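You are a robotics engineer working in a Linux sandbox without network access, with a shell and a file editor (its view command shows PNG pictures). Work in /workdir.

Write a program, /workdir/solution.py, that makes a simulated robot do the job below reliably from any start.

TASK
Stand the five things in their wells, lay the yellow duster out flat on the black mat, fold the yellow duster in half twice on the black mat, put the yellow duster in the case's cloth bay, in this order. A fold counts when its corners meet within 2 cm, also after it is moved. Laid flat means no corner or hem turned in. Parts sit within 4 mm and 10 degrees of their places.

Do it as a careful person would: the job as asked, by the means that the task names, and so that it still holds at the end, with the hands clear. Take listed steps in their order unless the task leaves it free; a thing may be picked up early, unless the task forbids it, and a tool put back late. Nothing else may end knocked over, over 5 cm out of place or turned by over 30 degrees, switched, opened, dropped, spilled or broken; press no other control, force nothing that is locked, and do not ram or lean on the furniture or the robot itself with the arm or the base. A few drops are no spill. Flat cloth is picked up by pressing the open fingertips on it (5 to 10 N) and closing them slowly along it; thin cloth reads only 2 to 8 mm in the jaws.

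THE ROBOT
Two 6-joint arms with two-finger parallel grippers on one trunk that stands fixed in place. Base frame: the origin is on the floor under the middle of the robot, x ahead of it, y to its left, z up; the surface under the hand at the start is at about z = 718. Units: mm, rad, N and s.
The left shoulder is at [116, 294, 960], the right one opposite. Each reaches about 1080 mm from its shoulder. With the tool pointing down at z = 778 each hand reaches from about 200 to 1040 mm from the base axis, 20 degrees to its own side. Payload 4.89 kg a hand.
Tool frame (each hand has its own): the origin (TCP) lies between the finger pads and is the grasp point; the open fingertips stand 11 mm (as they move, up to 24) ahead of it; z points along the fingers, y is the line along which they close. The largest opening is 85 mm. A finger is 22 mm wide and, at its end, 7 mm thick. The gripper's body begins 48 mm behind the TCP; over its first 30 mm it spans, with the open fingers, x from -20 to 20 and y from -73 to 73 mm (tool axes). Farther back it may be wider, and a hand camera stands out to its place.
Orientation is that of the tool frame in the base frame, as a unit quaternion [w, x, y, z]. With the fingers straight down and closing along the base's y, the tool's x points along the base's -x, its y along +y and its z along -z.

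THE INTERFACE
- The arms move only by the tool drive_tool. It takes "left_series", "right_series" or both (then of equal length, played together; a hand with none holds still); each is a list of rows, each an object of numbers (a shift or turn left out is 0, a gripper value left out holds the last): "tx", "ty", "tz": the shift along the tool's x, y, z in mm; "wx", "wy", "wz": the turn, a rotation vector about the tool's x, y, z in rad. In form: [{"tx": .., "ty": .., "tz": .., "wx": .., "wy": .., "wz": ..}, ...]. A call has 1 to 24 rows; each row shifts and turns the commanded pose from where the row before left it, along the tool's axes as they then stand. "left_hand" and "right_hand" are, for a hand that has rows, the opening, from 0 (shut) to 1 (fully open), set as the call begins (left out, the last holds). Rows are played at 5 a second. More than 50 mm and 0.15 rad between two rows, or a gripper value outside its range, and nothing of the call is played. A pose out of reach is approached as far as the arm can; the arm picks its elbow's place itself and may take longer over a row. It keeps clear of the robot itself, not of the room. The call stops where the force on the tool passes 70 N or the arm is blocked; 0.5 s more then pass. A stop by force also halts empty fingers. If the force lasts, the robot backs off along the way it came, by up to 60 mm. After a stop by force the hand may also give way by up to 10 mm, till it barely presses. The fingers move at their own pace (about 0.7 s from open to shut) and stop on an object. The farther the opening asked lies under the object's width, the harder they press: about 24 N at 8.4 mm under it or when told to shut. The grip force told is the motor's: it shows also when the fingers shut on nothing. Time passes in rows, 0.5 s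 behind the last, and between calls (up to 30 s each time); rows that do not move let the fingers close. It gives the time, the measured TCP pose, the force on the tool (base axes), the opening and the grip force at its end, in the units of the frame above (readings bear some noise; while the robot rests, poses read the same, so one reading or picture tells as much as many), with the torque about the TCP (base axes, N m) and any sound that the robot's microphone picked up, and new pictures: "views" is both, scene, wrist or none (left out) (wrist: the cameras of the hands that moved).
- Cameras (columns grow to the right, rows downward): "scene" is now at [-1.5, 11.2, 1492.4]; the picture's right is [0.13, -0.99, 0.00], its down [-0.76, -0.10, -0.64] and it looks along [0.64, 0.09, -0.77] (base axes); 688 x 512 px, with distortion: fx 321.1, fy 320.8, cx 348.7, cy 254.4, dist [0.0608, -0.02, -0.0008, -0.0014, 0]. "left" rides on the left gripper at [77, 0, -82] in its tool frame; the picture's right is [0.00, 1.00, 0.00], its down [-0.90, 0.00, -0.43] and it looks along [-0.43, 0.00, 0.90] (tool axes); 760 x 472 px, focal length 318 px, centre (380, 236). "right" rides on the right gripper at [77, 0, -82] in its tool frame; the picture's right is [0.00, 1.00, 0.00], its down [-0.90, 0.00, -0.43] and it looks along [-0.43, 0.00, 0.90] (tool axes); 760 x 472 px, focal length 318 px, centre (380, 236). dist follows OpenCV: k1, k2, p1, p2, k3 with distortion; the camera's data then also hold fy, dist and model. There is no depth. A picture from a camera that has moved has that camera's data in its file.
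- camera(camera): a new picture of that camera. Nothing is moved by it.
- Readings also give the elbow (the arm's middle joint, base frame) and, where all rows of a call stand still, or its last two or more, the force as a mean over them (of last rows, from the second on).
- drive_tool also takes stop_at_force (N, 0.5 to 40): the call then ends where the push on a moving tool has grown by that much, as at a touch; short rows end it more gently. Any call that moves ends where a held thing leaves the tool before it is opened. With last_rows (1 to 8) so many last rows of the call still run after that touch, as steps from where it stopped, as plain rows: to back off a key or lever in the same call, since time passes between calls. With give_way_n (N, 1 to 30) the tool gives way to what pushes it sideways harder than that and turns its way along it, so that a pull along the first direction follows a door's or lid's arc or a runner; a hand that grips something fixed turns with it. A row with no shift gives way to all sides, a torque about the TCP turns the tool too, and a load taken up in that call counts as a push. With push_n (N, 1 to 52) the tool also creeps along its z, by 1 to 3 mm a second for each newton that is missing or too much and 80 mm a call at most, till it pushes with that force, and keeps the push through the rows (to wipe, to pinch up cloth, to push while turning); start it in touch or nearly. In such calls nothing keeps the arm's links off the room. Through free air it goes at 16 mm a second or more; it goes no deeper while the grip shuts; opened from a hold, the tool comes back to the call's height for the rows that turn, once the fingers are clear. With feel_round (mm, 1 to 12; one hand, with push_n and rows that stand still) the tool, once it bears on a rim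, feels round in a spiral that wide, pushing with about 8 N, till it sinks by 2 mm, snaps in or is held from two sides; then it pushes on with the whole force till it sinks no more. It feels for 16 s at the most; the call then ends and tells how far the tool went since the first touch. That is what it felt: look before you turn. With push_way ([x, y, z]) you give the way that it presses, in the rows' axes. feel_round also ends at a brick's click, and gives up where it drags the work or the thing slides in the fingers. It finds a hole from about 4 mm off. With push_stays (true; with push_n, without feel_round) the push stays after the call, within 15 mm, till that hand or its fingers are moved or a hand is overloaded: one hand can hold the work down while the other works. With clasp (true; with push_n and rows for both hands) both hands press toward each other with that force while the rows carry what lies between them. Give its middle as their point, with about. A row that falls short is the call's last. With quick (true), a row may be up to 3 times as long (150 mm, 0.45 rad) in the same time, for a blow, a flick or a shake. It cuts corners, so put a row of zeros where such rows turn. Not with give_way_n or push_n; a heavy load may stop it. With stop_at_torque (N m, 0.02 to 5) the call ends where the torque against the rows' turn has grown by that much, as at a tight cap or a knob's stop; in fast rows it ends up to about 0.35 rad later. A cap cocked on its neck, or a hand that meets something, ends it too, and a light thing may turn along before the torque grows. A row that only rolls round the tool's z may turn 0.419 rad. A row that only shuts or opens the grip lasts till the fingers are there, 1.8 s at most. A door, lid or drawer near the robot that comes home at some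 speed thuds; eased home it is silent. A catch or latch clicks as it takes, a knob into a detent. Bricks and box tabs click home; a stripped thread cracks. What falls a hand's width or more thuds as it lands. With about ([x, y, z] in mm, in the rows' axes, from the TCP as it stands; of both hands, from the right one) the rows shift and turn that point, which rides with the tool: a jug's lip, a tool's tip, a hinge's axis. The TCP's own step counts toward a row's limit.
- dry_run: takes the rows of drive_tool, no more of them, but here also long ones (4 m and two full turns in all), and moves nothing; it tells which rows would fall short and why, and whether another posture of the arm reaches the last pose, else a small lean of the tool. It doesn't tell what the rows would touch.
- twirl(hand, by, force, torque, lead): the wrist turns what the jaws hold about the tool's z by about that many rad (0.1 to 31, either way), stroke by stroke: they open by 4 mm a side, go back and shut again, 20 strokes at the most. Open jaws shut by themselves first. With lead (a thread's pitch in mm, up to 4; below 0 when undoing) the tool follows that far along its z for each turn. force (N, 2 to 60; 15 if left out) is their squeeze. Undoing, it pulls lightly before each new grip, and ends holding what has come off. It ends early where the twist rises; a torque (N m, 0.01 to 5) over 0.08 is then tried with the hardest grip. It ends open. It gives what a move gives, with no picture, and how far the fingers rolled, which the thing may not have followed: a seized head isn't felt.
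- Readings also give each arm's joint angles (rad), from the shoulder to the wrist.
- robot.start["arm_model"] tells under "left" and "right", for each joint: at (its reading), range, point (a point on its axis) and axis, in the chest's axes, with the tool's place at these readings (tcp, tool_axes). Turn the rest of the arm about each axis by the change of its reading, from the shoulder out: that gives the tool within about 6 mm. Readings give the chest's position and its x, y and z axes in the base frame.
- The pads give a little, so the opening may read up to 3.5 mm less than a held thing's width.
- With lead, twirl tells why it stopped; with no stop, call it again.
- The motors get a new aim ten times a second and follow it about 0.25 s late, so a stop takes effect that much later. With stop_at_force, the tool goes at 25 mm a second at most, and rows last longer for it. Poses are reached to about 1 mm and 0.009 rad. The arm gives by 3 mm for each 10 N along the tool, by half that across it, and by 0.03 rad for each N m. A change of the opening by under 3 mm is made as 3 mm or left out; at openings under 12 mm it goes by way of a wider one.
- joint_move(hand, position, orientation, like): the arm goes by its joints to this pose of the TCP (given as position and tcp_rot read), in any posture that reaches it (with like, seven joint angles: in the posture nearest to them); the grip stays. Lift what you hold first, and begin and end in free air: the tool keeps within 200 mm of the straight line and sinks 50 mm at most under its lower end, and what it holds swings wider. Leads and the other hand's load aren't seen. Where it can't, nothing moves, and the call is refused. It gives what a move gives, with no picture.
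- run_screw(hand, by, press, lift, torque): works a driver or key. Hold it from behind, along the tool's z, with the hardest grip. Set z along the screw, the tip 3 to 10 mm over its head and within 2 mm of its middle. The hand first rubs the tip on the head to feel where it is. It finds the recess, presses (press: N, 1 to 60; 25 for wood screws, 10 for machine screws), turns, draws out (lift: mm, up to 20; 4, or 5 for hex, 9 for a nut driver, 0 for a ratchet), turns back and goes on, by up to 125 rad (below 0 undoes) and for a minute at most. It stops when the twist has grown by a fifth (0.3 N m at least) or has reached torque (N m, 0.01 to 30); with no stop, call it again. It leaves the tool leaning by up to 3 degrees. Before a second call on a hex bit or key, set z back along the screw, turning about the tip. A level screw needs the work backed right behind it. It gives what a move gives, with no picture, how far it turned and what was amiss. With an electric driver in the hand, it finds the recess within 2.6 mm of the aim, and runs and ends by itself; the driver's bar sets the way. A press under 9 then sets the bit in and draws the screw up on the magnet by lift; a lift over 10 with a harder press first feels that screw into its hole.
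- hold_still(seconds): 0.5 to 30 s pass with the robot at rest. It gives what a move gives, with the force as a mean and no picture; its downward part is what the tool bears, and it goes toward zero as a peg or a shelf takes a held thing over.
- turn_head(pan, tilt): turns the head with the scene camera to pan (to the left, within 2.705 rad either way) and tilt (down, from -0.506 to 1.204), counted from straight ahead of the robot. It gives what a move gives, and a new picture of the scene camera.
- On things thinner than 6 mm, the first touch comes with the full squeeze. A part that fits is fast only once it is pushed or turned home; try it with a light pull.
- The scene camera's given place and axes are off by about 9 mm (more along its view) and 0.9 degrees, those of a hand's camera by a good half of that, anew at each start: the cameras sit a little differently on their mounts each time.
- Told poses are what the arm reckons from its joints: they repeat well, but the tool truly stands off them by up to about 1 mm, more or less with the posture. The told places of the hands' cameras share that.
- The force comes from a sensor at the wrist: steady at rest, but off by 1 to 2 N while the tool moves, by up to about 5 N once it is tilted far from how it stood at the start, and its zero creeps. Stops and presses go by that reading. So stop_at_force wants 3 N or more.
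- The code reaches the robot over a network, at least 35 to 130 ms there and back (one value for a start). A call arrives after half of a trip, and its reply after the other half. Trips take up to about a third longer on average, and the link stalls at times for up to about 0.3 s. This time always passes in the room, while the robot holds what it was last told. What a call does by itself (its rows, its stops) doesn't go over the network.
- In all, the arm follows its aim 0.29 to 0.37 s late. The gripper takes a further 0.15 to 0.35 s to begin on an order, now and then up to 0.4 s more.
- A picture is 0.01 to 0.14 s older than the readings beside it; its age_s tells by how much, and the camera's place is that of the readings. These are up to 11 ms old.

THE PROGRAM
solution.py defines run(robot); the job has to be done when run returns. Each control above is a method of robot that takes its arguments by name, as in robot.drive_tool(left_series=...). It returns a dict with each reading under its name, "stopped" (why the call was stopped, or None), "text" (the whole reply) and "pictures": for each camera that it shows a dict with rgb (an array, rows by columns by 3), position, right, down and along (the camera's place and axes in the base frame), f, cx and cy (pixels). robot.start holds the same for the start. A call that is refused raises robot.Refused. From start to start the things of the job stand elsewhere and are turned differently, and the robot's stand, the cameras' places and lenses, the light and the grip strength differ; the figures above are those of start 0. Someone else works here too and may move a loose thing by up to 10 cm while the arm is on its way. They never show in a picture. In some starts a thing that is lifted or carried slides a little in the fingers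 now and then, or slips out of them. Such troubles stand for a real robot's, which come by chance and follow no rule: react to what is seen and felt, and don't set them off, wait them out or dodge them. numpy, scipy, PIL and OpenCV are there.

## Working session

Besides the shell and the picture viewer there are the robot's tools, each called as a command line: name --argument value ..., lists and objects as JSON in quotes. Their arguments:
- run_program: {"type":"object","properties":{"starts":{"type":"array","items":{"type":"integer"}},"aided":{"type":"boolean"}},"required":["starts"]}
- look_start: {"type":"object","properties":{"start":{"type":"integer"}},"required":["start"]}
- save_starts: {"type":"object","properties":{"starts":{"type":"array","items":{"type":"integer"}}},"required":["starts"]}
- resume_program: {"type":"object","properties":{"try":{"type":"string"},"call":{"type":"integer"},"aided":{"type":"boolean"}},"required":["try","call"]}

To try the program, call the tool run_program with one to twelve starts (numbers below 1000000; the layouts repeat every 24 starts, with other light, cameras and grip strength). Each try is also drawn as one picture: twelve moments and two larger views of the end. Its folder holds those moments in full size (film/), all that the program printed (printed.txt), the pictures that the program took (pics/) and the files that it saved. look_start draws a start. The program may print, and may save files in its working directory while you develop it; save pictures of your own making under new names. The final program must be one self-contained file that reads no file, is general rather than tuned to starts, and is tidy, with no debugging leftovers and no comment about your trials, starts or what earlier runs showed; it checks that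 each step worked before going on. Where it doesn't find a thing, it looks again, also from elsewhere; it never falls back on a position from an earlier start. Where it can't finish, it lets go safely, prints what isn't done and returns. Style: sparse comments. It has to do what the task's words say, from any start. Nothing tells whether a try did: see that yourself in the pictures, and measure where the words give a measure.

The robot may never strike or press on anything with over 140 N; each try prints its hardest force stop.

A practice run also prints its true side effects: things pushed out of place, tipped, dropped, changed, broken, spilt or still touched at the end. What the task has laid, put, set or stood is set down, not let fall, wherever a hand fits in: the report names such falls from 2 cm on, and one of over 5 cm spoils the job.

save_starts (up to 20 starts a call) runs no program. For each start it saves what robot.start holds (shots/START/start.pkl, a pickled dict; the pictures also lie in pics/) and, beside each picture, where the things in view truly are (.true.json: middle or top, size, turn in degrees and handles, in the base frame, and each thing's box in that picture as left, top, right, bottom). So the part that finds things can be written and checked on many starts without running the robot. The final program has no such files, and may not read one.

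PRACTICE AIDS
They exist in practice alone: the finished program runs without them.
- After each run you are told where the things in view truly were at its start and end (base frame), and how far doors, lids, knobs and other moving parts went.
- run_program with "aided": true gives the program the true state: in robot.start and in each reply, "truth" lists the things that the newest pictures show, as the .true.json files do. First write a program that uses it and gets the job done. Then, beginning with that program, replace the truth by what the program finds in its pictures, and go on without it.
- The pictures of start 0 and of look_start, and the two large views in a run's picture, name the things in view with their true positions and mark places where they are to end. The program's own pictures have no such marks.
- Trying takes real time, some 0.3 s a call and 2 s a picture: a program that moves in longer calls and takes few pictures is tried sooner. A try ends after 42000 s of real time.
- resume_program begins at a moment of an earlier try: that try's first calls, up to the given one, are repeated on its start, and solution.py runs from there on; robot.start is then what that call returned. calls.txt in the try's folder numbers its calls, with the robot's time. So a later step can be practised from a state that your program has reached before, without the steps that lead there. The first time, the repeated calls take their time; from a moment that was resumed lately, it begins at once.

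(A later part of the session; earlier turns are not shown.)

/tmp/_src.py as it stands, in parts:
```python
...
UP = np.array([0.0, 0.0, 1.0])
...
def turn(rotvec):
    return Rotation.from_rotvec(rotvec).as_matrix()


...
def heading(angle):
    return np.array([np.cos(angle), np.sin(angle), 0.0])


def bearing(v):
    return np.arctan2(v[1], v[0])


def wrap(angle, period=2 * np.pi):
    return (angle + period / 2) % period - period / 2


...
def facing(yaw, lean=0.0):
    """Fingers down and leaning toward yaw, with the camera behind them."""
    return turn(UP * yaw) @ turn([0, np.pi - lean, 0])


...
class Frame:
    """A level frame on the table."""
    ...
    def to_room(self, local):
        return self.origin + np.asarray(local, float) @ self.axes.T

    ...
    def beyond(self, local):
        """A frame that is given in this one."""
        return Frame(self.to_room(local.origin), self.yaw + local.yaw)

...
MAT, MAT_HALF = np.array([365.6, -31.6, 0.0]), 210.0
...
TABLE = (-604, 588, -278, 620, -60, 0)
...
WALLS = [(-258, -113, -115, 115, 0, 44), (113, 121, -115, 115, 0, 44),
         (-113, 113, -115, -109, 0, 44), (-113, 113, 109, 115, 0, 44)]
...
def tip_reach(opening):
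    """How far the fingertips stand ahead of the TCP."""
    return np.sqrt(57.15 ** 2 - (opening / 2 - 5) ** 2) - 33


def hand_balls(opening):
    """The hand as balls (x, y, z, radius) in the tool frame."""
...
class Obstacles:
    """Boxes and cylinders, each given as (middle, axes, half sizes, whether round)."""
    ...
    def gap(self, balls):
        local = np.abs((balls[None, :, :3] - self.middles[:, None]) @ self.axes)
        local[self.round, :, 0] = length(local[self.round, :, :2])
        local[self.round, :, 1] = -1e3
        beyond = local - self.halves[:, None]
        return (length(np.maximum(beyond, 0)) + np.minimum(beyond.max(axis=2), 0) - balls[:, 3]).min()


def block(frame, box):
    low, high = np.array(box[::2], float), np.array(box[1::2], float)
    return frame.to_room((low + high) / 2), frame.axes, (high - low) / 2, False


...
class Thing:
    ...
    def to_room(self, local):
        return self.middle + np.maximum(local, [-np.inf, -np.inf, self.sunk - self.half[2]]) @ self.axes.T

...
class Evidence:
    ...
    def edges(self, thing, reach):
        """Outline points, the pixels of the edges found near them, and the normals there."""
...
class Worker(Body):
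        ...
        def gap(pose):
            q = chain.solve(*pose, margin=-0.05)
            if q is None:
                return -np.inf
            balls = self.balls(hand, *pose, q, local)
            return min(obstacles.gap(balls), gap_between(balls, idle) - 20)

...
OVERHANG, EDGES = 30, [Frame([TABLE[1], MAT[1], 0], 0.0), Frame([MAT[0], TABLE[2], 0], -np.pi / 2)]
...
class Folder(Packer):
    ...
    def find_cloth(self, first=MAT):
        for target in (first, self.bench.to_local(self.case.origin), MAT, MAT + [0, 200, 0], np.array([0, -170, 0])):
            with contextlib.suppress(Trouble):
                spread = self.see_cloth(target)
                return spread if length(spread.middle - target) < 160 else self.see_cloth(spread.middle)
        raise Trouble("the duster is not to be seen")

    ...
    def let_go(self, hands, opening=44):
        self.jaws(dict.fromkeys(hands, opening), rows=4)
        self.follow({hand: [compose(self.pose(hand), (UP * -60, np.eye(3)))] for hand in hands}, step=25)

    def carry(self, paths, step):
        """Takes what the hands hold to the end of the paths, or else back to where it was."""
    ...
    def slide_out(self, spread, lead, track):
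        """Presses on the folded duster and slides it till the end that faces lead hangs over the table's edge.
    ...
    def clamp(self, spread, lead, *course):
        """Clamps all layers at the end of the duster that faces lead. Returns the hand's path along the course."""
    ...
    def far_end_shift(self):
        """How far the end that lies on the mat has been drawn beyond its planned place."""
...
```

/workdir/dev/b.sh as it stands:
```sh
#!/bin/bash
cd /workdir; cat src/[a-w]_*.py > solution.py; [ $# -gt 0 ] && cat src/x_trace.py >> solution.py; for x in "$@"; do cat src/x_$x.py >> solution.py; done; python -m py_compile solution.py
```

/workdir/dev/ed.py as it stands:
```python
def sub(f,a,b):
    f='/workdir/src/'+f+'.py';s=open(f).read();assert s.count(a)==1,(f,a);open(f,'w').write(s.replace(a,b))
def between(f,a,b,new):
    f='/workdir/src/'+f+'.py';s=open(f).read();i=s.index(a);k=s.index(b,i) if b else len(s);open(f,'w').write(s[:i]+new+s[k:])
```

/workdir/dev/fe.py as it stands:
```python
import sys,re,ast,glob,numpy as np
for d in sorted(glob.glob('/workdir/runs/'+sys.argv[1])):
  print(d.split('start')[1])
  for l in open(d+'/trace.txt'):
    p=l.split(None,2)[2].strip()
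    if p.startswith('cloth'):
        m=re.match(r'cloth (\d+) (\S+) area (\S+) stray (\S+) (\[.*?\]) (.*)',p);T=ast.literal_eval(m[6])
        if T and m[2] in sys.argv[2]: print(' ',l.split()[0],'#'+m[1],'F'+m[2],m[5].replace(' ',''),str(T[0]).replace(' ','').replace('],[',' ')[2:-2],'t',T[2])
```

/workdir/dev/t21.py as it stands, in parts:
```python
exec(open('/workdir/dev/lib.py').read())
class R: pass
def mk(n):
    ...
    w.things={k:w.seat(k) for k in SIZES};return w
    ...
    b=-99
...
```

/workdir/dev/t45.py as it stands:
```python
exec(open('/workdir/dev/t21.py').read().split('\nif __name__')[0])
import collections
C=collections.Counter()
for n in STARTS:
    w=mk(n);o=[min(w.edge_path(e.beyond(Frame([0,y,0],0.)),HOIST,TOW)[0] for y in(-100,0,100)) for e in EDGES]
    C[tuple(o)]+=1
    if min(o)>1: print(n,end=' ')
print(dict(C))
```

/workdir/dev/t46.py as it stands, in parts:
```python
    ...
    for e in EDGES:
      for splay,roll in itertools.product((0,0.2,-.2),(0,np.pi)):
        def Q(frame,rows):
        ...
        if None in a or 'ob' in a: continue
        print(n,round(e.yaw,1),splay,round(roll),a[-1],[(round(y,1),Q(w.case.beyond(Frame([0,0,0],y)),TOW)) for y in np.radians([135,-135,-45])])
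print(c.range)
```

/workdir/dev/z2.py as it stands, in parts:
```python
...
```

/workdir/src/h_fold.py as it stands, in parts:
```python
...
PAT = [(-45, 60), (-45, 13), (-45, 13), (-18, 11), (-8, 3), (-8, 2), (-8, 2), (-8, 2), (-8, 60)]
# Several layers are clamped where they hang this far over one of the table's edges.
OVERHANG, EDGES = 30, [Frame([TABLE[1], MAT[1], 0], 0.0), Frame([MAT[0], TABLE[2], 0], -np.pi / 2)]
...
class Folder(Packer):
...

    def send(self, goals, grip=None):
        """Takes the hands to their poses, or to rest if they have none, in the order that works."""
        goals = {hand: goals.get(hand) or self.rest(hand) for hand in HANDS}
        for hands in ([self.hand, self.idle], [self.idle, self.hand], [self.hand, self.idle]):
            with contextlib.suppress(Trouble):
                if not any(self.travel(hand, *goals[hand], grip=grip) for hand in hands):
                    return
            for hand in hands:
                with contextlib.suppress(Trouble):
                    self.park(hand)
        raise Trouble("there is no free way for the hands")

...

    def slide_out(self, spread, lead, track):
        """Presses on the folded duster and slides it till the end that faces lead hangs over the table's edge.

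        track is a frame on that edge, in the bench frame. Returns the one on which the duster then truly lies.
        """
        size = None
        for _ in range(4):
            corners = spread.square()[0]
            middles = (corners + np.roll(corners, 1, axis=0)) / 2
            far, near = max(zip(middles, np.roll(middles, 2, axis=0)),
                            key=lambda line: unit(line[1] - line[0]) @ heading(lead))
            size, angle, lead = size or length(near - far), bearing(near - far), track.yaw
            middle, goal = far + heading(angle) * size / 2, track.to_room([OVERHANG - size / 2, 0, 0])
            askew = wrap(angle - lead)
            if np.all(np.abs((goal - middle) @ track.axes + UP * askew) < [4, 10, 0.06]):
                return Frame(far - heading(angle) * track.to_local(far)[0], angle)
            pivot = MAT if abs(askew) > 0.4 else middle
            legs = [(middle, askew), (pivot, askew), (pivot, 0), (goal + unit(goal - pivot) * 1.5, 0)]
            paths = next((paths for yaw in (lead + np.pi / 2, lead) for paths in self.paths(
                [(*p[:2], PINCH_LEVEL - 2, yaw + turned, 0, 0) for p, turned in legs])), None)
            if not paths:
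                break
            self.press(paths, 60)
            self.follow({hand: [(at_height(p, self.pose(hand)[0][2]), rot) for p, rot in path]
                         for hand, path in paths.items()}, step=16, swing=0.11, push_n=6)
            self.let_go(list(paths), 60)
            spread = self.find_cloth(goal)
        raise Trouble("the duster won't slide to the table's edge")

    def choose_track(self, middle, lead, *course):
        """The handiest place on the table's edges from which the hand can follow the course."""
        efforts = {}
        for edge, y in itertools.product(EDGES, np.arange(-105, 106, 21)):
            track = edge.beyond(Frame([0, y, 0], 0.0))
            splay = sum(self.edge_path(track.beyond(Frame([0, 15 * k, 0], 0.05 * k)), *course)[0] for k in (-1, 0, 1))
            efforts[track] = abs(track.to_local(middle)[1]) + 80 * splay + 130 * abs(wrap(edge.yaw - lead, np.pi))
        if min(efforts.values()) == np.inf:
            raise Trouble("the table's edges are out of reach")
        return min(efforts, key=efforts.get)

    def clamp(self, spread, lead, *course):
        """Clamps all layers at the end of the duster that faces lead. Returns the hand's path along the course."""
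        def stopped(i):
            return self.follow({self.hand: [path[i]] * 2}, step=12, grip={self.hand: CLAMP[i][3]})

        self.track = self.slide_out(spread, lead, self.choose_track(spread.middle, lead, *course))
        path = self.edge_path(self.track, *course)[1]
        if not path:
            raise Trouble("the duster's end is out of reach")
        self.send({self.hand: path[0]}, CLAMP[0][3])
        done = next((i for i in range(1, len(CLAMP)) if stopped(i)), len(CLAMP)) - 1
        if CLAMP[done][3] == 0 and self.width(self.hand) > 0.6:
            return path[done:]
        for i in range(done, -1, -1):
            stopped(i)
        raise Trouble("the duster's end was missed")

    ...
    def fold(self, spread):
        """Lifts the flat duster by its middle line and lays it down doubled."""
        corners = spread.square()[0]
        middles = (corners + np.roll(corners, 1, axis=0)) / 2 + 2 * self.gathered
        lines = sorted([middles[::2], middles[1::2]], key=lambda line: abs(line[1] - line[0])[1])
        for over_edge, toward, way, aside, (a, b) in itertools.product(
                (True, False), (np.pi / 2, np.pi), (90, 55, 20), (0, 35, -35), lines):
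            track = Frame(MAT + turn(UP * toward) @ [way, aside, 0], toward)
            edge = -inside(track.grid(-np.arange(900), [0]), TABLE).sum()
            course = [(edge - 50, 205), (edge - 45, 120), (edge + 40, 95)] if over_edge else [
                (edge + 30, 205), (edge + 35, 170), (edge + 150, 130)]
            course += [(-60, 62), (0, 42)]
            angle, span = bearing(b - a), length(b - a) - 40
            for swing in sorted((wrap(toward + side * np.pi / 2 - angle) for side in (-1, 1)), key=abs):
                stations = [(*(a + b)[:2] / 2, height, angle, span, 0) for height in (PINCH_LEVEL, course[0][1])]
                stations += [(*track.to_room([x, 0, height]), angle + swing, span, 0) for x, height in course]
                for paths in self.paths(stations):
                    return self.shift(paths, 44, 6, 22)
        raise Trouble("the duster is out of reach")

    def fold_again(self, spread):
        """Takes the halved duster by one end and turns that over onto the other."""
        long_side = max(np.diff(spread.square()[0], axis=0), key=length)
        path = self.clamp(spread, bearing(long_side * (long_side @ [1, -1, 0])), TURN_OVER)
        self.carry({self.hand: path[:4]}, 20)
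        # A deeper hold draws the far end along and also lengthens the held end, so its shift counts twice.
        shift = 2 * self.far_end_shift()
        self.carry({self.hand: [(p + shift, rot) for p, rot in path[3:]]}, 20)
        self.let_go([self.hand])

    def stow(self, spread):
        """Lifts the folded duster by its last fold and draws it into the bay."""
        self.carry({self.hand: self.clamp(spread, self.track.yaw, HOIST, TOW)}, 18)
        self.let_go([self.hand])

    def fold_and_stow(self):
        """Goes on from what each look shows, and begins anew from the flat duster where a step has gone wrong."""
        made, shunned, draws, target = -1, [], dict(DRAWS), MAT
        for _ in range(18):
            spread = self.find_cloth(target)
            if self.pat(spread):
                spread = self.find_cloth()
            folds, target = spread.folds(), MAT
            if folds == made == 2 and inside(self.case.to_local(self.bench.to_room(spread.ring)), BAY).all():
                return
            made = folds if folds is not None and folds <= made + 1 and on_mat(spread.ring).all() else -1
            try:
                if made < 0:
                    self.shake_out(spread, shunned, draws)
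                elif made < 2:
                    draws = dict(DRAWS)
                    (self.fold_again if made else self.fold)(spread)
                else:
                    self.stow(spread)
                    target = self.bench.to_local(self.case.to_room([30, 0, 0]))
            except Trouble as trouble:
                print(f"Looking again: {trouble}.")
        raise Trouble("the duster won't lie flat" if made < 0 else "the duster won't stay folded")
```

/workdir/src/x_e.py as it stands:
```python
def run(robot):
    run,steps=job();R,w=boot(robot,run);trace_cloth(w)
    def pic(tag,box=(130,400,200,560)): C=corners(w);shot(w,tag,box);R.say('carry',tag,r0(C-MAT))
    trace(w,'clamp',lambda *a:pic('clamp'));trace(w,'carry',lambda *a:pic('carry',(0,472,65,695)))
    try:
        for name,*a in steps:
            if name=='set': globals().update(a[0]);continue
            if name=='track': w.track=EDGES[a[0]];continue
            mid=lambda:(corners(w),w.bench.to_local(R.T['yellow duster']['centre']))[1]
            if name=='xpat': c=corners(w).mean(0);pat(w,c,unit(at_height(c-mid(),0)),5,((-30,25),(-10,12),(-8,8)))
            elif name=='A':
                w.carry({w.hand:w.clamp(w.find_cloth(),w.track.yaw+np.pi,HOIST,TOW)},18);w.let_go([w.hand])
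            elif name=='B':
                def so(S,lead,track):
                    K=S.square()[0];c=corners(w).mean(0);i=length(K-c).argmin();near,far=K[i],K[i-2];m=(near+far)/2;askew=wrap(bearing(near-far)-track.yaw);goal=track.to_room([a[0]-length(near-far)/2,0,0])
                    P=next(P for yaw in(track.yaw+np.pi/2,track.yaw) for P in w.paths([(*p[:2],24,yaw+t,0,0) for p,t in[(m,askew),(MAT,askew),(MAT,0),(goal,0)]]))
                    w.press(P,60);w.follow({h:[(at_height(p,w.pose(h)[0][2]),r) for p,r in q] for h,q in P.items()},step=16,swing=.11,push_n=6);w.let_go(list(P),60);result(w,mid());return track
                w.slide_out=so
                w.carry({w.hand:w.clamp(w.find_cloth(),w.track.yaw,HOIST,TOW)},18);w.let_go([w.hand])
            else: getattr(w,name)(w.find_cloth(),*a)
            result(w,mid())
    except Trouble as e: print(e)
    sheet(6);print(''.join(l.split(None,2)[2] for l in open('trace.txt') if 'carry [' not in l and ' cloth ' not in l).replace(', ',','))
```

resume_program --try "079_start5" --call 257 --aided true

```text
start 5: the program ran to its end; ended at 674 s after 48 calls; force stops 0; side effects: none; picture: runs/084_start5/film.png
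truly, at the start (base frame, mm): brass slide middle [828.0, 479.0, 746.0], turned 26.0 degrees; fret paste tin middle [807.0, 389.0, 748.0], turned 176.0 degrees; pocket tuner middle [641.0, 182.0, 751.0], turned -132.0 degrees; gloss cleaner bottle middle [675.0, 233.0, 770.0], turned -123.0 degrees; string oil bottle middle [623.0, 127.0, 762.0], turned -153.0 degrees; yellow duster middle [626.0, -118.0, 735.0], its own corners [[565.0, -161.0, 717.0], [635.0, -106.0, 717.0], [752.0, -70.0, 717.0], [596.0, -171.0, 728.0]], 27% lying open; black mat top [556.0, -129.0, 716.0], turned 47.0 degrees; case's cloth bay top [831.0, 114.0, 733.0], turned -133.0 degrees; coiled lead middle [848.0, -534.0, 1126.0], turned -43.0 degrees; care case job board middle [836.0, 204.0, 722.0], turned -133.0 degrees
truly, at the end (base frame, mm): brass slide middle [919.0, 226.0, 770.0], turned 67.0 degrees; fret paste tin middle [968.0, 278.0, 760.0], turned 166.0 degrees; pocket tuner middle [897.0, 300.0, 763.0], turned -133.0 degrees; gloss cleaner bottle middle [1025.0, 228.0, 782.0], turned -164.0 degrees; string oil bottle middle [978.0, 175.0, 774.0], turned -82.0 degrees; yellow duster middle [809.0, 118.0, 736.0], its own corners [[704.0, 118.0, 739.0], [706.0, 107.0, 739.0], [704.0, 110.0, 734.0], [715.0, 117.0, 740.0]], 27% lying open; black mat top [556.0, -129.0, 716.0], turned 47.0 degrees; case's cloth bay top [829.0, 111.0, 733.0], turned -133.0 degrees; care case job board middle [836.0, 204.0, 722.0], turned -133.0 degrees; care case middle [877.0, 163.0, 744.0], turned -133.0 degrees; coiled lead middle [848.0, -534.0, 1126.0], turned -43.0 degrees; coiled lead middle [837.0, -401.0, 1276.0], turned -133.0 degrees
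079_start5 [('track',1),('B',46)]
END [[253, -315, -5], [266, -314, -4], [261, -313, -9], [255, -306, 3]] [11.7, 15.1]
END [[84, -95, 23], [91, -86, 23], [90, -89, 18], [77, -86, 24]] [11.1, 14.4]
pinch [('l',[-106,-270,24],4.8)]
carry splay -90 0
carry clamp [[-113,-277,30],[-100,-276,27],[-105,-274,24],[-111,-272,27]]
```

View /workdir/dev/m1.png

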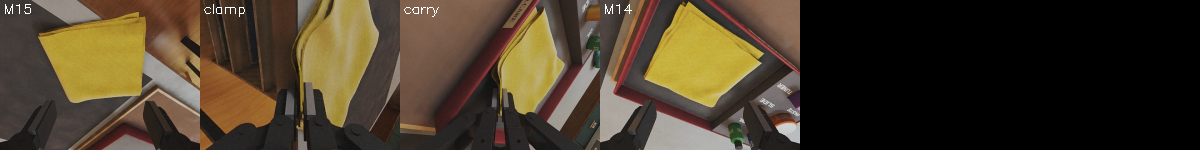

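```bash
cd /workdir; python - <<'E'
s=open('dev/t46.py').read()
s=s.replace("np.radians([135,-135,-45])","np.radians([-45])").replace("in(5,6)","in(3,19,47,2021,2034)").replace("(0,0.2,-.2)","(0,0.2)").replace("print(c.range)","")
open('dev/t46.py','w').write(s)
E
python dev/t46.py | sed 's/np.float64//g;s/[()]//g;s/None/-/g'
```

```text
3 0.0 0 0 -0.0 [-0.8, [-, -1.5, -1.5, -1.5, -1.5, -1.5]]
3 0.0 0.2 0 -0.1 [-0.8, [-, -1.6, -1.6, -1.6, -1.6, -1.6]]
3 -1.6 0 0 -2.1 [-0.8, [-, -1.5, -1.5, -1.5, -1.5, -1.5]]
3 -1.6 0 3 1.0 [-0.8, [-, 1.6, 1.6, 1.6, 1.6, 1.6]]
3 -1.6 0.2 0 -2.2 [-0.8, [-, -1.6, -1.6, -1.6, -1.6, -1.6]]
3 -1.6 0.2 3 0.9 [-0.8, [-, 1.6, 1.6, 1.5, 1.5, 1.5]]
19 0.0 0 0 0.1 [-0.8, [-, -, -1.4, -1.3, -1.3, -1.3]]
19 0.0 0.2 0 0.1 [-0.8, [-, -, -1.4, -1.4, -1.4, -1.4]]
19 -1.6 0 0 -1.8 [-0.8, [-, -, -1.4, -1.3, -1.3, -1.3]]
19 -1.6 0 3 1.3 [-0.8, [-, -, 1.8, 1.8, 1.8, 1.8]]
19 -1.6 0.2 0 -1.9 [-0.8, [-, -, -1.4, -1.4, -1.4, -1.4]]
19 -1.6 0.2 3 1.2 [-0.8, [-, -, 1.7, 1.7, 1.7, 1.7]]
47 0.0 0 0 0.0 [-0.8, [-, -, -1.4, -1.4, -1.4, -1.4]]
47 0.0 0.2 0 -0.0 [-0.8, [-, -, -1.5, -1.5, -1.5, -1.5]]
47 -1.6 0 0 -2.0 [-0.8, [-, -, -1.4, -1.4, -1.4, -1.4]]
47 -1.6 0 3 1.2 [-0.8, [-, -, 1.7, 1.7, 1.7, 1.7]]
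47 -1.6 0.2 0 -2.1 [-0.8, [-, -, -1.5, -1.5, -1.5, -1.5]]
47 -1.6 0.2 3 1.1 [-0.8, [-, -, 1.6, 1.7, 1.7, 1.7]]
2021 0.0 0 0 0.0 [-0.8, [-, -, -, -1.4, -1.4, -1.4]]
2021 0.0 0.2 0 -0.0 [-0.8, [-, -, -1.5, -1.5, -1.5, -1.5]]
2021 -1.6 0 0 -2.0 [-0.8, [-, -, -, -1.4, -1.4, -1.4]]
2021 -1.6 0 3 1.2 [-0.8, [-, -, -, 1.7, 1.7, 1.7]]
2021 -1.6 0.2 0 -2.1 [-0.8, [-, -, -1.5, -1.5, -1.5, -1.5]]
2021 -1.6 0.2 3 1.1 [-0.8, [-, -, 1.7, 1.7, 1.7, 1.7]]
2034 0.0 0 0 -0.9 [-0.8, [-, -, -2.0, -2.1, -2.1, -2.1]]
2034 0.0 0 3 2.3 [-0.8, [-, -, 1.1, 1.1, 1.0, 1.0]]
2034 0.0 0.2 0 -1.0 [-0.8, [-, -, -2.1, -2.2, -2.2, -2.2]]
2034 0.0 0.2 3 2.1 [-0.8, [-, -, 1.0, 1.0, 0.9, 0.9]]
2034 -1.6 0 3 -0.1 [-0.8, [-, -, 1.1, 1.1, 1.0, 1.0]]
2034 -1.6 0.2 3 -0.1 [-0.8, [-, -, 1.0, 1.0, 0.9, 0.9]]
```

```bash
cd /workdir && python - <<'E'
exec(open('dev/ed.py').read())
between('h_fold','# Several layers are clamped','\n\n    def send','''# Several layers are clamped where an end or a corner hangs this far over one of the table's edges.
END_OVERHANG, CORNER_OVERHANG = 30, 46
EDGES = [Frame([TABLE[1], MAT[1], 0], 0.0), Frame([MAT[0], TABLE[2], 0], -np.pi / 2)]
# Rows of x from that edge, height, lean and opening for the fingertip that goes under them: to clamp them, to turn
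# the halved duster's end over onto its far end, and to hoist the folded one. TOW runs along the bay's diagonal.
CLAMP = [(40, 30, 0.45, 76), (37, -25, 0.6, 76), (7, -45, 0.85, 76), (7, 4, 0.85, 76), (7, 4, 0.85, 50),
         (7, 4, 0.85, 25), (7, 4, 0.85, 0)]
FAR_END = -221
TURN_OVER = [(12, 70, 0.5, 0), (12, 130, 0.25, 0), (-48, 128, 0, 0), (FAR_END + 113, 95, -0.3, 0),
             (FAR_END + 55, 55, -0.3, 0), (FAR_END + 33, 26, -0.3, 0)]
HOIST = [(12, 70, 0.6, 0), (-10, 160, 0.5, 0), (-70, 270, 0.4, 0)]
TOW = [(-100, 265, 0.7, 0), (-100, 225, 0.7, 0), (-60, 195, 0.6, 0), (-5, 120, 0.6, 0), (32, 70, 0.6, 0),
       (66, 34, 0.6, 0)]


class Folder(Packer):
    """track is where the duster was last clamped; gathered points to the hem that the last pinch has shortened, and
    open_side to where the hems of the first fold meet."""
    track, gathered, open_side = EDGES[0], np.zeros(3), np.zeros(3)''')
sub('h_fold','''    def slide_out(self, spread, lead, track):
        """Presses on the folded duster and slides it till the end that faces lead hangs over the table's edge.
''','''    def slide_out(self, spread, lead, overhang, track):
        """Presses on the folded duster and slides it till the end or corner that faces lead overhangs the table's edge.
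''')
sub('h_fold','''            far, near = max(zip(middles, np.roll(middles, 2, axis=0)),
''','''            far, near = max(((ends[i - 2], ends[i]) for ends in (middles, corners) for i in range(4)),
''')
sub('h_fold','[OVERHANG - size','[overhang - size')
sub('h_fold','''            spread = self.find_cloth(goal)
''','''            self.open_side = turn(-UP * askew) @ self.open_side
            spread = self.find_cloth(goal)
''')
sub('h_fold','wrap(edge.yaw - lead, np.pi)','wrap(edge.yaw - lead)')
sub('h_fold','''    def clamp(self, spread, lead, *course):
        """Clamps all layers at the end of the duster that faces lead.''','''    def clamp(self, spread, lead, overhang, *course):
        """Clamps all layers at the end or corner that faces lead.''')
sub('h_fold','self.slide_out(spread, lead, self','self.slide_out(spread, lead, overhang, self')
sub('h_fold','''                    return self.shift(paths, 44, 6, 22)''','''                    self.open_side = -heading(toward)
                    return self.shift(paths, 44, 6, 22)''')
sub('h_fold','[1, -1, 0])), TURN_OVER)','[1, -1, 0])), END_OVERHANG, TURN_OVER)')
sub('h_fold','''        shift = 2 * self.far_end_shift()
''','''        # The hold also puckers the end, which draws its corners in.
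        shift = 2 * self.far_end_shift() + 5 * self.bench.axes @ self.open_side
''')
between('h_fold','''        """Lifts the folded duster by its last fold''','''        self.let_go([self.hand])

    def fold_and_stow''','''        """Lifts the folded duster by its four corners, so that they stay together, and draws it into the bay."""
        lead = bearing(self.open_side - heading(self.track.yaw))
        self.carry({self.hand: self.clamp(spread, lead, CORNER_OVERHANG, HOIST, TOW)}, 18)
''')
between('x_e',"            elif name=='A'","            else: getattr","")
sub('x_e',"w.track=EDGES[a[0]];","w.track=EDGES[a[0]];w.open_side=heading(np.radians(a[1]));")
E
python dev/t45.py;dev/b.sh h e; rm -f dev/shots.pkl; for s in 13 19; do echo "079_start$s [('track',1,180),('stow',)]"; done > dev/which
```

```text
{(0, 0): 53, (inf, 0.2): 1, (inf, 0): 20, (0.2, 0): 2, (0, 0.2): 9, (0.4, 0): 2, (0, 0.4): 1}
```

resume_program --try "079_start13" --call 337 --aided true

```text
start 13: the program ran to its end; ended at 865 s after 50 calls; force stops 0; side effects: none; picture: runs/085_start13/film.png
truly, at the start (base frame, mm): brass slide middle [881.0, 414.0, 756.0], turned 144.0 degrees; fret paste tin middle [726.0, 219.0, 746.0], turned 18.0 degrees; pocket tuner middle [836.0, 288.0, 749.0], turned -24.0 degrees; gloss cleaner bottle middle [769.0, 344.0, 756.0], turned -59.0 degrees; string oil bottle middle [631.0, 207.0, 748.0], turned -159.0 degrees; yellow duster middle [623.0, -138.0, 733.0], its own corners [[548.0, -189.0, 715.0], [632.0, -130.0, 715.0], [742.0, -101.0, 715.0], [592.0, -197.0, 720.0]], 28% lying open; black mat top [581.0, -145.0, 714.0], turned 44.0 degrees; case's cloth bay top [868.0, 83.0, 731.0], turned -136.0 degrees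; coiled lead middle [847.0, -431.0, 1274.0], turned -136.0 degrees; plectrum middle [706.0, 722.0, 754.0], turned -98.0 degrees; pick dish middle [718.0, 733.0, 759.0], turned 44.0 degrees; plectrum middle [725.0, 747.0, 754.0], turned -98.0 degrees; coiled lead middle [851.0, -565.0, 1124.0], turned -46.0 degrees
truly, at the end (base frame, mm): brass slide middle [962.0, 192.0, 768.0], turned 126.0 degrees; fret paste tin middle [1014.0, 240.0, 758.0], turned 37.0 degrees; pocket tuner middle [947.0, 268.0, 761.0], turned 43.0 degrees; gloss cleaner bottle middle [1068.0, 186.0, 780.0], turned -78.0 degrees; string oil bottle middle [1017.0, 138.0, 772.0], turned -171.0 degrees; yellow duster middle [863.0, 86.0, 734.0], its own corners [[759.0, 87.0, 739.0], [760.0, 76.0, 739.0], [757.0, 79.0, 732.0], [767.0, 78.0, 739.0]], 26% lying open; black mat top [581.0, -145.0, 714.0], turned 44.0 degrees; case's cloth bay top [864.0, 85.0, 731.0], turned -137.0 degrees; care case job board middle [879.0, 174.0, 720.0], turned -136.0 degrees; care case middle [916.0, 132.0, 742.0], turned -137.0 degrees; coiled lead middle [851.0, -565.0, 1124.0], turned -46.0 degrees; coiled lead middle [847.0, -431.0, 1274.0], turned -136.0 degrees
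079_start13 [('track',1,180),('stow',)]
END [[76, -77, 26], [83, -69, 26], [83, -73, 19], [77, -65, 26]] [12.0, 12.2]
pinch [('l',[-32,-270,23],4.8)]
carry splay -92 11
carry clamp [[-28,-277,31],[-15,-277,29],[-18,-276,26],[-21,-276,30]]
fold stow
```

View /workdir/dev/m1.png

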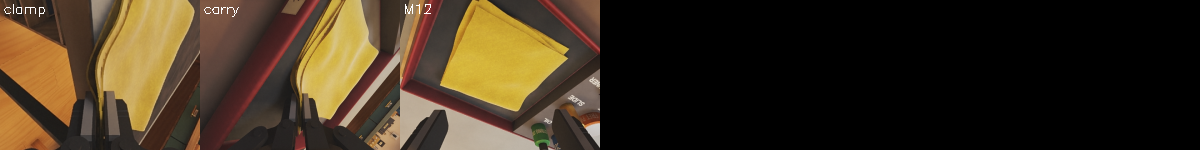

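```bash
cd /workdir && grep -n "^def hand_balls" -A16 src/*.py | cut -d- -f3- ; cat > dev/t47.py <<'E'
exec(open('/workdir/dev/t21.py').read().split('\nif __name__')[0])
w=mk(13);F=w.case.beyond(Frame([0,0,0],-np.pi/4));ob=Obstacles([block(w.case,b) for b in WALLS])
for l,h in((.6,34),(.45,34),(.35,34)):
  for op in(0,28,44):
    o=[]
    for splay in(-.4,-.2,0,.2,.4):
      for roll in(0,):
        rot=F.axes@turn([0,l,0])@turn([splay,0,0])@facing(np.pi/2+roll);p=F.to_room([66,0,h])-rot[:,2]*tip_reach(0);B=hand_balls(op).copy();B[:,:3]=B[:,:3]@rot.T+p;o.append(round(ob.gap(B)))
    print(l,op,o)
E
python dev/t47.py
```

```text
src/c_space.py:35:def hand_balls(opening):
    """The hand as balls (x, y, z, radius) in the tool frame."""
    half, tip = opening / 2, tip_reach(opening)
    finger = [(x, half + 3.7, tip - back, 3.7) for x in (-8, 0, 8) for back in (3, 11, 19, 27)]
    finger += [(x, y, z, r) for x in (-7, 7) for y, z, r in (
        (half + 8, tip - 38, 8), (half + 18, tip - 56, 13), (half * 0.6 + 38, -50 - half / 2, 13), (52, -85, 17),
        (15, -68, 15))]
    finger = np.array(finger)
    return np.vstack([finger, finger * [1, -1, 1, 1], [(0, 0, z, 43) for z in (-110, -150, -195, -242)],
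                      [(80, 0, -93, 31), (50, 0, -110, 22)]])


def placed(balls, p, rot):
    return np.column_stack([p + balls[:, :3] @ rot.T, balls[:, 3]])


def arm_balls(chain, q):
0.6 0 [9, 14, 17, 14, 10]
0.6 28 [2, 8, 12, 6, 0]
0.6 44 [-3, 2, 6, 1, -3]
0.45 0 [19, 25, 28, 24, 18]
0.45 28 [10, 17, 20, 15, 9]
0.45 44 [6, 12, 16, 11, 6]
0.35 0 [24, 32, 35, 29, 22]
0.35 28 [15, 22, 26, 20, 14]
0.35 44 [12, 19, 22, 17, 11]
```

```bash
cd /workdir && python - <<'E'
exec(open('dev/ed.py').read())
sub('h_fold','''(32, 70, 0.6, 0),
       (66, 34, 0.6, 0)]''','''(32, 70, 0.5, 0),
       (66, 33, 0.45, 0)]''')
sub('h_fold','''HOIST, TOW)}, 18)
        self.let_go([self.hand])''','''HOIST, TOW)}, 18)
        self.let_go([self.hand], 28)''')
sub('h_fold','range(18)','range(24)')
E
dev/b.sh all
```

```text
(no output)
```

run_program --starts '[4000,4001,4002,4003,4004,4005]' --aided true

```text
start 4000: the program ran to its end; ended at 600 s after 272 calls; force stops 0; side effects: none; picture: runs/086_start4000/film.png
truly, at the start (base frame, mm): brass slide middle [702.0, 764.0, 759.0], turned -124.0 degrees; fret paste tin middle [648.0, 701.0, 754.0], turned -43.0 degrees; pocket tuner middle [825.0, 829.0, 752.0], turned 135.0 degrees; gloss cleaner bottle middle [621.0, 602.0, 783.0], turned -57.0 degrees; string oil bottle middle [632.0, 516.0, 775.0], turned 33.0 degrees; yellow duster middle [502.0, 203.0, 746.0], its own corners [[440.0, 157.0, 729.0], [512.0, 220.0, 729.0], [618.0, 251.0, 729.0], [478.0, 132.0, 731.0]], 28% lying open; black mat top [518.0, 217.0, 729.0], turned 48.0 degrees; case's cloth bay top [788.0, 465.0, 746.0], turned -132.0 degrees; coiled lead middle [816.0, -183.0, 1139.0], turned -42.0 degrees; coiled lead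 middle [803.0, -49.0, 1289.0], turned -132.0 degrees
truly, at the end (base frame, mm): brass slide middle [877.0, 580.0, 783.0], turned -147.0 degrees; fret paste tin middle [925.0, 633.0, 773.0], turned -67.0 degrees; pocket tuner middle [855.0, 655.0, 776.0], turned 48.0 degrees; gloss cleaner bottle middle [982.0, 582.0, 795.0], turned -107.0 degrees; string oil bottle middle [936.0, 530.0, 787.0], turned 95.0 degrees; yellow duster middle [776.0, 467.0, 749.0], its own corners [[675.0, 466.0, 748.0], [674.0, 466.0, 749.0], [675.0, 468.0, 751.0], [675.0, 469.0, 746.0]], 26% lying open; black mat top [518.0, 217.0, 729.0], turned 48.0 degrees; case's cloth bay top [788.0, 465.0, 746.0], turned -132.0 degrees
Done: the five things stand in their wells and the duster lies folded in its bay.

start 4001: the program ran to its end; ended at 811 s after 357 calls; force stops 0; side effects: none; picture: runs/086_start4001/film.png
truly, at the start (base frame, mm): brass slide middle [779.0, 551.0, 750.0], turned -147.0 degrees; fret paste tin middle [922.0, 663.0, 740.0], turned -52.0 degrees; pocket tuner middle [1009.0, 586.0, 743.0], turned 62.0 degrees; gloss cleaner bottle middle [799.0, 447.0, 774.0], turned -53.0 degrees; string oil bottle middle [689.0, 276.0, 766.0], turned 177.0 degrees; yellow duster middle [698.0, 50.0, 736.0], its own corners [[658.0, -31.0, 721.0], [695.0, 66.0, 721.0], [793.0, 137.0, 721.0], [730.0, -39.0, 721.0]], 31% lying open; black mat top [650.0, 16.0, 720.0], turned 51.0 degrees; case's cloth bay top [903.0, 281.0, 737.0], turned -129.0 degrees
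truly, at the end (base frame, mm): brass slide middle [984.0, 402.0, 774.0], turned -156.0 degrees; fret paste tin middle [1029.0, 457.0, 764.0], turned -102.0 degrees; pocket tuner middle [957.0, 474.0, 767.0], turned 52.0 degrees; gloss cleaner bottle middle [1089.0, 411.0, 786.0], turned -58.0 degrees; string oil bottle middle [1045.0, 356.0, 778.0], turned 179.0 degrees; yellow duster middle [894.0, 285.0, 741.0], its own corners [[792.0, 265.0, 746.0], [791.0, 267.0, 744.0], [792.0, 269.0, 738.0], [805.0, 261.0, 755.0]], 26% lying open; black mat top [650.0, 16.0, 720.0], turned 51.0 degrees; case's cloth bay top [903.0, 281.0, 737.0], turned -129.0 degrees
truly, parts that move: cassette winder crank turns from 0 (shut) to 360 (open) degrees: -0 at the start, -0 to -0 on the way, -0 at the end
Done: the five things stand in their wells and the duster lies folded in its bay.

start 4002: the program ran to its end; ended at 1533 s after 672 calls; force stops 0; side effects: none; picture: runs/086_start4002/film.png
truly, at the start (base frame, mm): brass slide middle [931.0, 609.0, 755.0], turned -31.0 degrees; fret paste tin middle [773.0, 580.0, 745.0], turned -134.0 degrees; pocket tuner middle [758.0, 481.0, 748.0], turned 110.0 degrees; gloss cleaner bottle middle [658.0, 453.0, 768.0], turned -144.0 degrees; string oil bottle middle [719.0, 406.0, 759.0], turned -63.0 degrees; yellow duster middle [637.0, 159.0, 730.0], its own corners [[566.0, 115.0, 714.0], [645.0, 170.0, 714.0], [773.0, 181.0, 714.0], [613.0, 62.0, 714.0]], 32% lying open; black mat top [601.0, 121.0, 713.0], turned 45.0 degrees; case's cloth bay top [883.0, 355.0, 730.0], turned -135.0 degrees
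truly, at the end (base frame, mm): brass slide middle [977.0, 466.0, 767.0], turned 29.0 degrees; fret paste tin middle [1027.0, 518.0, 757.0], turned -113.0 degrees; pocket tuner middle [958.0, 542.0, 760.0], turned 45.0 degrees; gloss cleaner bottle middle [1082.0, 464.0, 780.0], turned -134.0 degrees; string oil bottle middle [1033.0, 414.0, 771.0], turned -11.0 degrees; yellow duster middle [602.0, 127.0, 715.0], its own corners [[794.0, 90.0, 722.0], [580.0, 307.0, 731.0], [380.0, 136.0, 721.0], [598.0, -85.0, 728.0]], 90% lying open; black mat top [601.0, 121.0, 713.0], turned 45.0 degrees; case's cloth bay top [882.0, 356.0, 730.0], turned -135.0 degrees
Looking again: the tin was missed.
Stopped: the duster won't lie flat. Not done: flatten, fold and stow the duster.

start 4003: the program ran to its end; ended at 1059 s after 408 calls; force stops 1, the hardest at 112 N; side effects: none; picture: runs/086_start4003/film.png
truly, at the start (base frame, mm): brass slide middle [828.0, 182.0, 753.0], turned -76.0 degrees; fret paste tin middle [875.0, 287.0, 743.0], turned -55.0 degrees; pocket tuner middle [709.0, 140.0, 746.0], turned 137.0 degrees; gloss cleaner bottle middle [1013.0, 349.0, 754.0], turned -85.0 degrees; string oil bottle middle [697.0, 60.0, 757.0], turned 64.0 degrees; yellow duster middle [600.0, -179.0, 727.0], its own corners [[518.0, -243.0, 712.0], [579.0, -145.0, 712.0], [731.0, -124.0, 712.0], [604.0, -278.0, 712.0]], 32% lying open; black mat top [574.0, -197.0, 711.0], turned 39.0 degrees; case's cloth bay top [879.0, 7.0, 728.0], turned -141.0 degrees; coiled lead middle [815.0, -504.0, 1271.0], turned -141.0 degrees; coiled lead middle [808.0, -638.0, 1121.0], turned -51.0 degrees
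truly, at the end (base frame, mm): brass slide middle [982.0, 111.0, 765.0], turned -55.0 degrees; fret paste tin middle [1038.0, 156.0, 755.0], turned -65.0 degrees; pocket tuner middle [971.0, 187.0, 758.0], turned 39.0 degrees; gloss cleaner bottle middle [1088.0, 97.0, 778.0], turned -144.0 degrees; string oil bottle middle [1033.0, 54.0, 769.0], turned 78.0 degrees; yellow duster middle [871.0, 12.0, 732.0], its own corners [[769.0, 12.0, 742.0], [772.0, 15.0, 729.0], [767.0, 15.0, 731.0], [766.0, 11.0, 732.0]], 26% lying open; black mat top [574.0, -197.0, 711.0], turned 39.0 degrees; case's cloth bay top [878.0, 10.0, 728.0], turned -141.0 degrees; coiled lead middle [808.0, -638.0, 1121.0], turned -51.0 degrees; coiled lead middle [815.0, -504.0, 1271.0], turned -141.0 degrees
truly, parts that move: cassette winder crank turns from 0 (shut) to 360 (open) degrees: -0 at the start, -0 to -0 on the way, -0 at the end
Done: the five things stand in their wells and the duster lies folded in its bay.

start 4004: the program ran to its end; ended at 1595 s after 588 calls; force stops 0; side effects: none; picture: runs/086_start4004/film.png
truly, at the start (base frame, mm): brass slide middle [814.0, -110.0, 768.0], turned -4.0 degrees; fret paste tin middle [615.0, -219.0, 755.0], turned 129.0 degrees; pocket tuner middle [972.0, -4.0, 749.0], turned 104.0 degrees; gloss cleaner bottle middle [719.0, -168.0, 781.0], turned 116.0 degrees; string oil bottle middle [846.0, -8.0, 772.0], turned 126.0 degrees; yellow duster middle [607.0, -533.0, 744.0], its own corners [[535.0, -574.0, 727.0], [611.0, -531.0, 727.0], [745.0, -488.0, 727.0], [591.0, -631.0, 727.0]], 30% lying open; case's cloth bay top [862.0, -320.0, 743.0], turned -133.0 degrees; plectrum middle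 [664.0, 309.0, 766.0], turned -95.0 degrees; pick dish middle [676.0, 320.0, 771.0], turned 47.0 degrees; plectrum middle [683.0, 334.0, 766.0], turned -95.0 degrees
truly, at the end (base frame, mm): brass slide middle [951.0, -206.0, 780.0], turned -6.0 degrees; fret paste tin middle [1001.0, -155.0, 770.0], turned 20.0 degrees; pocket tuner middle [931.0, -132.0, 773.0], turned 47.0 degrees; gloss cleaner bottle middle [1058.0, -206.0, 793.0], turned 116.0 degrees; string oil bottle middle [1010.0, -256.0, 784.0], turned 113.0 degrees; yellow duster middle [613.0, -553.0, 734.0], its own corners [[596.0, -540.0, 727.0], [726.0, -386.0, 727.0], [589.0, -570.0, 729.0], [497.0, -728.0, 727.0]], 55% lying open; black mat top [588.0, -564.0, 726.0], turned 47.0 degrees; case's cloth bay top [862.0, -320.0, 743.0], turned -133.0 degrees; plectrum middle [683.0, 334.0, 766.0], turned -95.0 degrees; pick dish middle [676.0, 320.0, 771.0], turned 47.0 degrees; plectrum middle [664.0, 309.0, 766.0], turned -95.0 degrees
truly, parts that move: cassette winder crank turns from 0 (shut) to 360 (open) degrees: -0 at the start, -0 to -0 on the way, -0 at the end
Stopped: the duster won't lie flat. Not done: flatten, fold and stow the duster.

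start 4005: the program ran to its end; ended at 839 s after 386 calls; force stops 0; side effects: none; picture: runs/086_start4005/film.png
truly, at the start (base frame, mm): brass slide middle [898.0, 610.0, 766.0], turned -149.0 degrees; fret paste tin middle [603.0, 427.0, 751.0], turned -18.0 degrees; pocket tuner middle [954.0, 676.0, 745.0], turned 29.0 degrees; gloss cleaner bottle middle [793.0, 587.0, 778.0], turned -112.0 degrees; string oil bottle middle [742.0, 537.0, 770.0], turned 43.0 degrees; yellow duster middle [609.0, 67.0, 740.0], its own corners [[575.0, -16.0, 724.0], [602.0, 87.0, 724.0], [706.0, 148.0, 724.0], [647.0, -24.0, 724.0]], 30% lying open; black mat top [605.0, 84.0, 724.0], turned 50.0 degrees; case's cloth bay top [864.0, 344.0, 741.0], turned -130.0 degrees; coiled lead middle [903.0, -169.0, 1284.0], turned -130.0 degrees
truly, at the end (base frame, mm): brass slide middle [944.0, 462.0, 778.0], turned -99.0 degrees; fret paste tin middle [991.0, 516.0, 768.0], turned -121.0 degrees; pocket tuner middle [920.0, 536.0, 771.0], turned -132.0 degrees; gloss cleaner bottle middle [1049.0, 468.0, 790.0], turned -133.0 degrees; string oil bottle middle [1004.0, 414.0, 782.0], turned 23.0 degrees; yellow duster middle [848.0, 348.0, 744.0], its own corners [[745.0, 338.0, 743.0], [747.0, 337.0, 741.0], [747.0, 334.0, 752.0], [744.0, 335.0, 751.0]], 26% lying open; black mat top [605.0, 84.0, 724.0], turned 50.0 degrees; case's cloth bay top [858.0, 345.0, 741.0], turned -131.0 degrees
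truly, parts that move: cassette winder crank turns from 0 (shut) to 360 (open) degrees: -0 at the start, -0 to -0 on the way, -0 at the end
Done: the five things stand in their wells and the duster lies folded in its bay.
```

```bash
cd /workdir; dev/ct.sh '086_*'; echo; python dev/fe.py '086_*' 2
```

```text
086_start4000:  #1:28 <2.6>N #2:52 <2.6,2.6>W #3:99F0 s8 z2 <4.5,2.6>FOLD #4:52F1 s5 M11 {194 SHORT left hand out of reach, approached as far as the arm can: row 6 } #5:44FN s3 M12 <3.2> aim-7.5AGAIN #6:26F2 s4 M14 #7:23 <5.1>STOW #8:25F2 s3 M5 end t600/933
086_start4001:  #1:31 <2.3>N #2:47 <3.9,2.3>S #3:47 <2.3>W #4:54 <2.3,1.6>S #5:95FN s33 z10 <2.1,2.3>N #6:100F0 s3 z10PAT1 #7:101F0 s3 z7 <2.3,2.3>FOLD #8:52F1 s4 M7 #9:44FN s4 M10 <2.9> aim-2.5AGAIN #10:26F2 s4 M22 #11:23 {330 SHORT left hand out of reach, approached as far as the arm can: row 2 } <4.4>STOW #12:25F2 s4 M23 end t811/1188
086_start4002:  #1:31 <2.3>N #2:44 <1.7,2.3>S #3:99F0 s3 z1 <2.9,2.3>FOLD #4:50F1 s4 M4 #5:43FN s2 M6 <9.6> aim3.5AGAIN #6:26F2 s5 M16 #7:23 <5.5>STOW #8:23FN s7 M21 <3.2>W #9:28FN s11 M12 #10:22FN s7 M12 <4.3>N #11:27FN s13 M18 #12:22FN s10 M18 <3.2>N #13:29FN s13 M55 <2.9>W #14:29FN s14 M56 <2.0>W #15:34 <2.9>N #16:34 <2.3>N #17:37 <3.2,2.3>W #18:35 <2.9,2.3>W #19:35 <2.3>W #20:38 <2.3,2.3>N #21:57 <11.3,2.0>S #22:59 <2.3,2.3>N #23:64 <2.3,2.3>S #24:69 <2.3,2.3>W #25:94FN s36 z11 <2.3,2.3>S #26:97FN s29 z16 <2.3,2.3>W #27:96FN s28 z14 <2.9,2.3>N #28:89 <2.3,2.3>W end t1533/2250
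086_start4003:  #1:32 <2.6>N #2:51 <3.5,2.6>W #3:51 <2.6>W #4:62 {177 STOP row 1 (right hand): the force on the tool passed its limit  [0.6,} <2.6,2.6>W #5:61 <2.6>N #6:59 <2.6,2.6>N #7:88FN s8 z14 <2.6,2.6>W #8:101F0 s9 z24PAT3 #9:102F0 s2 z13 <2.9,2.9>FOLD #10:52F1 s3 M12 #11:45FN s3 M23 <3.2> aim3.5AGAIN #12:26F2 s5 M21 #13:23 <4.8>STOW #14:25F2 s5 M14 end t1059/1590
086_start4004:  #1:31 <2.4>N #2:45 <2.4>W #3:50 <2.4>W #4:28 <2.4>W #5:55 <2.4>N #6:44 <2.4>W #7:50 <2.4>N #8:51 <2.4>W #9:53 <2.4>N #10:51 <2.4>N #11:50 <2.4>W #12:53 <2.4>N #13:51 <2.4>N #14:34 <8.0>W #15:34 <2.0>N #16:40 <2.8>W #17:39 <2.4>W #18:43 <2.0>N #19:35 <2.4>W #20:39 <2.4>W #21:57 <2.4>N #22:52 <2.4>W #23:58 <2.4>N #24:60 <2.4>W end t1595/2566
086_start4005:  #1:31 <2.3>N #2:39 <0.0,0.0>S #3:39 <2.3>N #4:35 <2.3,2.3>S #5:97FN s14 z4PAT1 #6:98F0 s6 z3 <2.8,2.3>FOLD #7:51F1 s3 M6 #8:44FN s2 M8 <12.4> aim0.5AGAIN #9:26F2 s5 M14 #10:23 <6.0>STOW #11:25F2 s4 M11 end t838/1177
4000
  220 #6 F2 [162,163,161,164] 36,-18,3 35,-16,4 40,-19,13 34,-25,1 t 18
  264 #8 F2 [158,155,160,161] -290,-52,20 -289,-53,21 -291,-53,23 -292,-54,18 t 36
4001
  293 #10 F2 [163,162,161,160] 2,-58,6 3,-57,4 -1,-54,1 14,-53,17 t 17
  346 #12 F2 [159,155,159,162] -283,-45,26 -284,-47,24 -286,-48,18 -288,-33,35 t 35
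4002
  230 #6 F2 [160,159,160,165] 10,-55,3 6,-53,1 15,-58,14 10,-59,11 t 15
4003
  347 #12 F2 [162,164,159,160] -81,-42,23 -79,-38,2 -82,-36,6 -83,-37,7 t 23
  397 #14 F2 [155,158,161,159] -284,-41,32 -288,-41,19 -284,-44,21 -281,-42,22 t 42
4004
4005
  322 #9 F2 [163,161,165,162] 5,-58,3 5,-55,1 5,-59,15 5,-59,14 t 16
  375 #11 F2 [159,156,157,162] -285,-56,20 -285,-54,18 -283,-52,29 -282,-55,28 t 32
```

```bash
cd /workdir; grep -B2 -A4 "^177 " runs/086_start4003/trace.txt | cut -c1-260; grep SHORT runs/086_*/trace.txt | cut -c1-250; python dev/z2.py 4 1.3 115 086_4002:6 086_4002:8 086_4001:10 086_4001:12 086_4003:12 086_4003:14 086_4005:9 086_4005:11
```

```text
162 t405/542 draw 180 1
172 t428/560 cloth 4 None area 0.625 stray 70.4 [335, 213, 382, 228] ([[-54, -58, 2], [-232, -21, 17], [42, 50, 2], [184, 46, 2]], 0.6, 35, [182.2, 421.5])
177 t448/589    STOP row 1 (right hand): the force on the tool passed its limit  [0.6, -0.7, 4.4] [0.0, 1.0, -0.4] [2.0, -0.4, 4.7]
177 t449/589 pinch [('l', [98, -51, 28], 2.6), ('r', [162, 26, 28], 2.6)]
179 t460/626 carry [('l', [-166, -11, 47], 24), ('r', [-166, 91, 47], 24)]
181 t464/635 draw 180 1
192 t489/654 cloth 5 None area 0.611 stray 16.2 [272, 262, 333, 150] ([[-34, -13, 3], [87, -102, 13], [99, 146, 2], [-208, 116, 16]], 0.6, 39, [249.3, 367.3])
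197 t534/787 pinch [('r', [70, 135, 27], 2.6)]
runs/086_start4000/trace.txt:194 t444/631    SHORT left hand out of reach, approached as far as the arm can: row 6 (row 6: the arm would meet the robot's body; short by 1.0 mm and 0.14 rad)
runs/086_start4001/trace.txt:330 t752/1063    SHORT left hand out of reach, approached as far as the arm can: row 2 (row 2: the arm would meet the robot's body; short by 5.0 mm and 0.0 rad)
```

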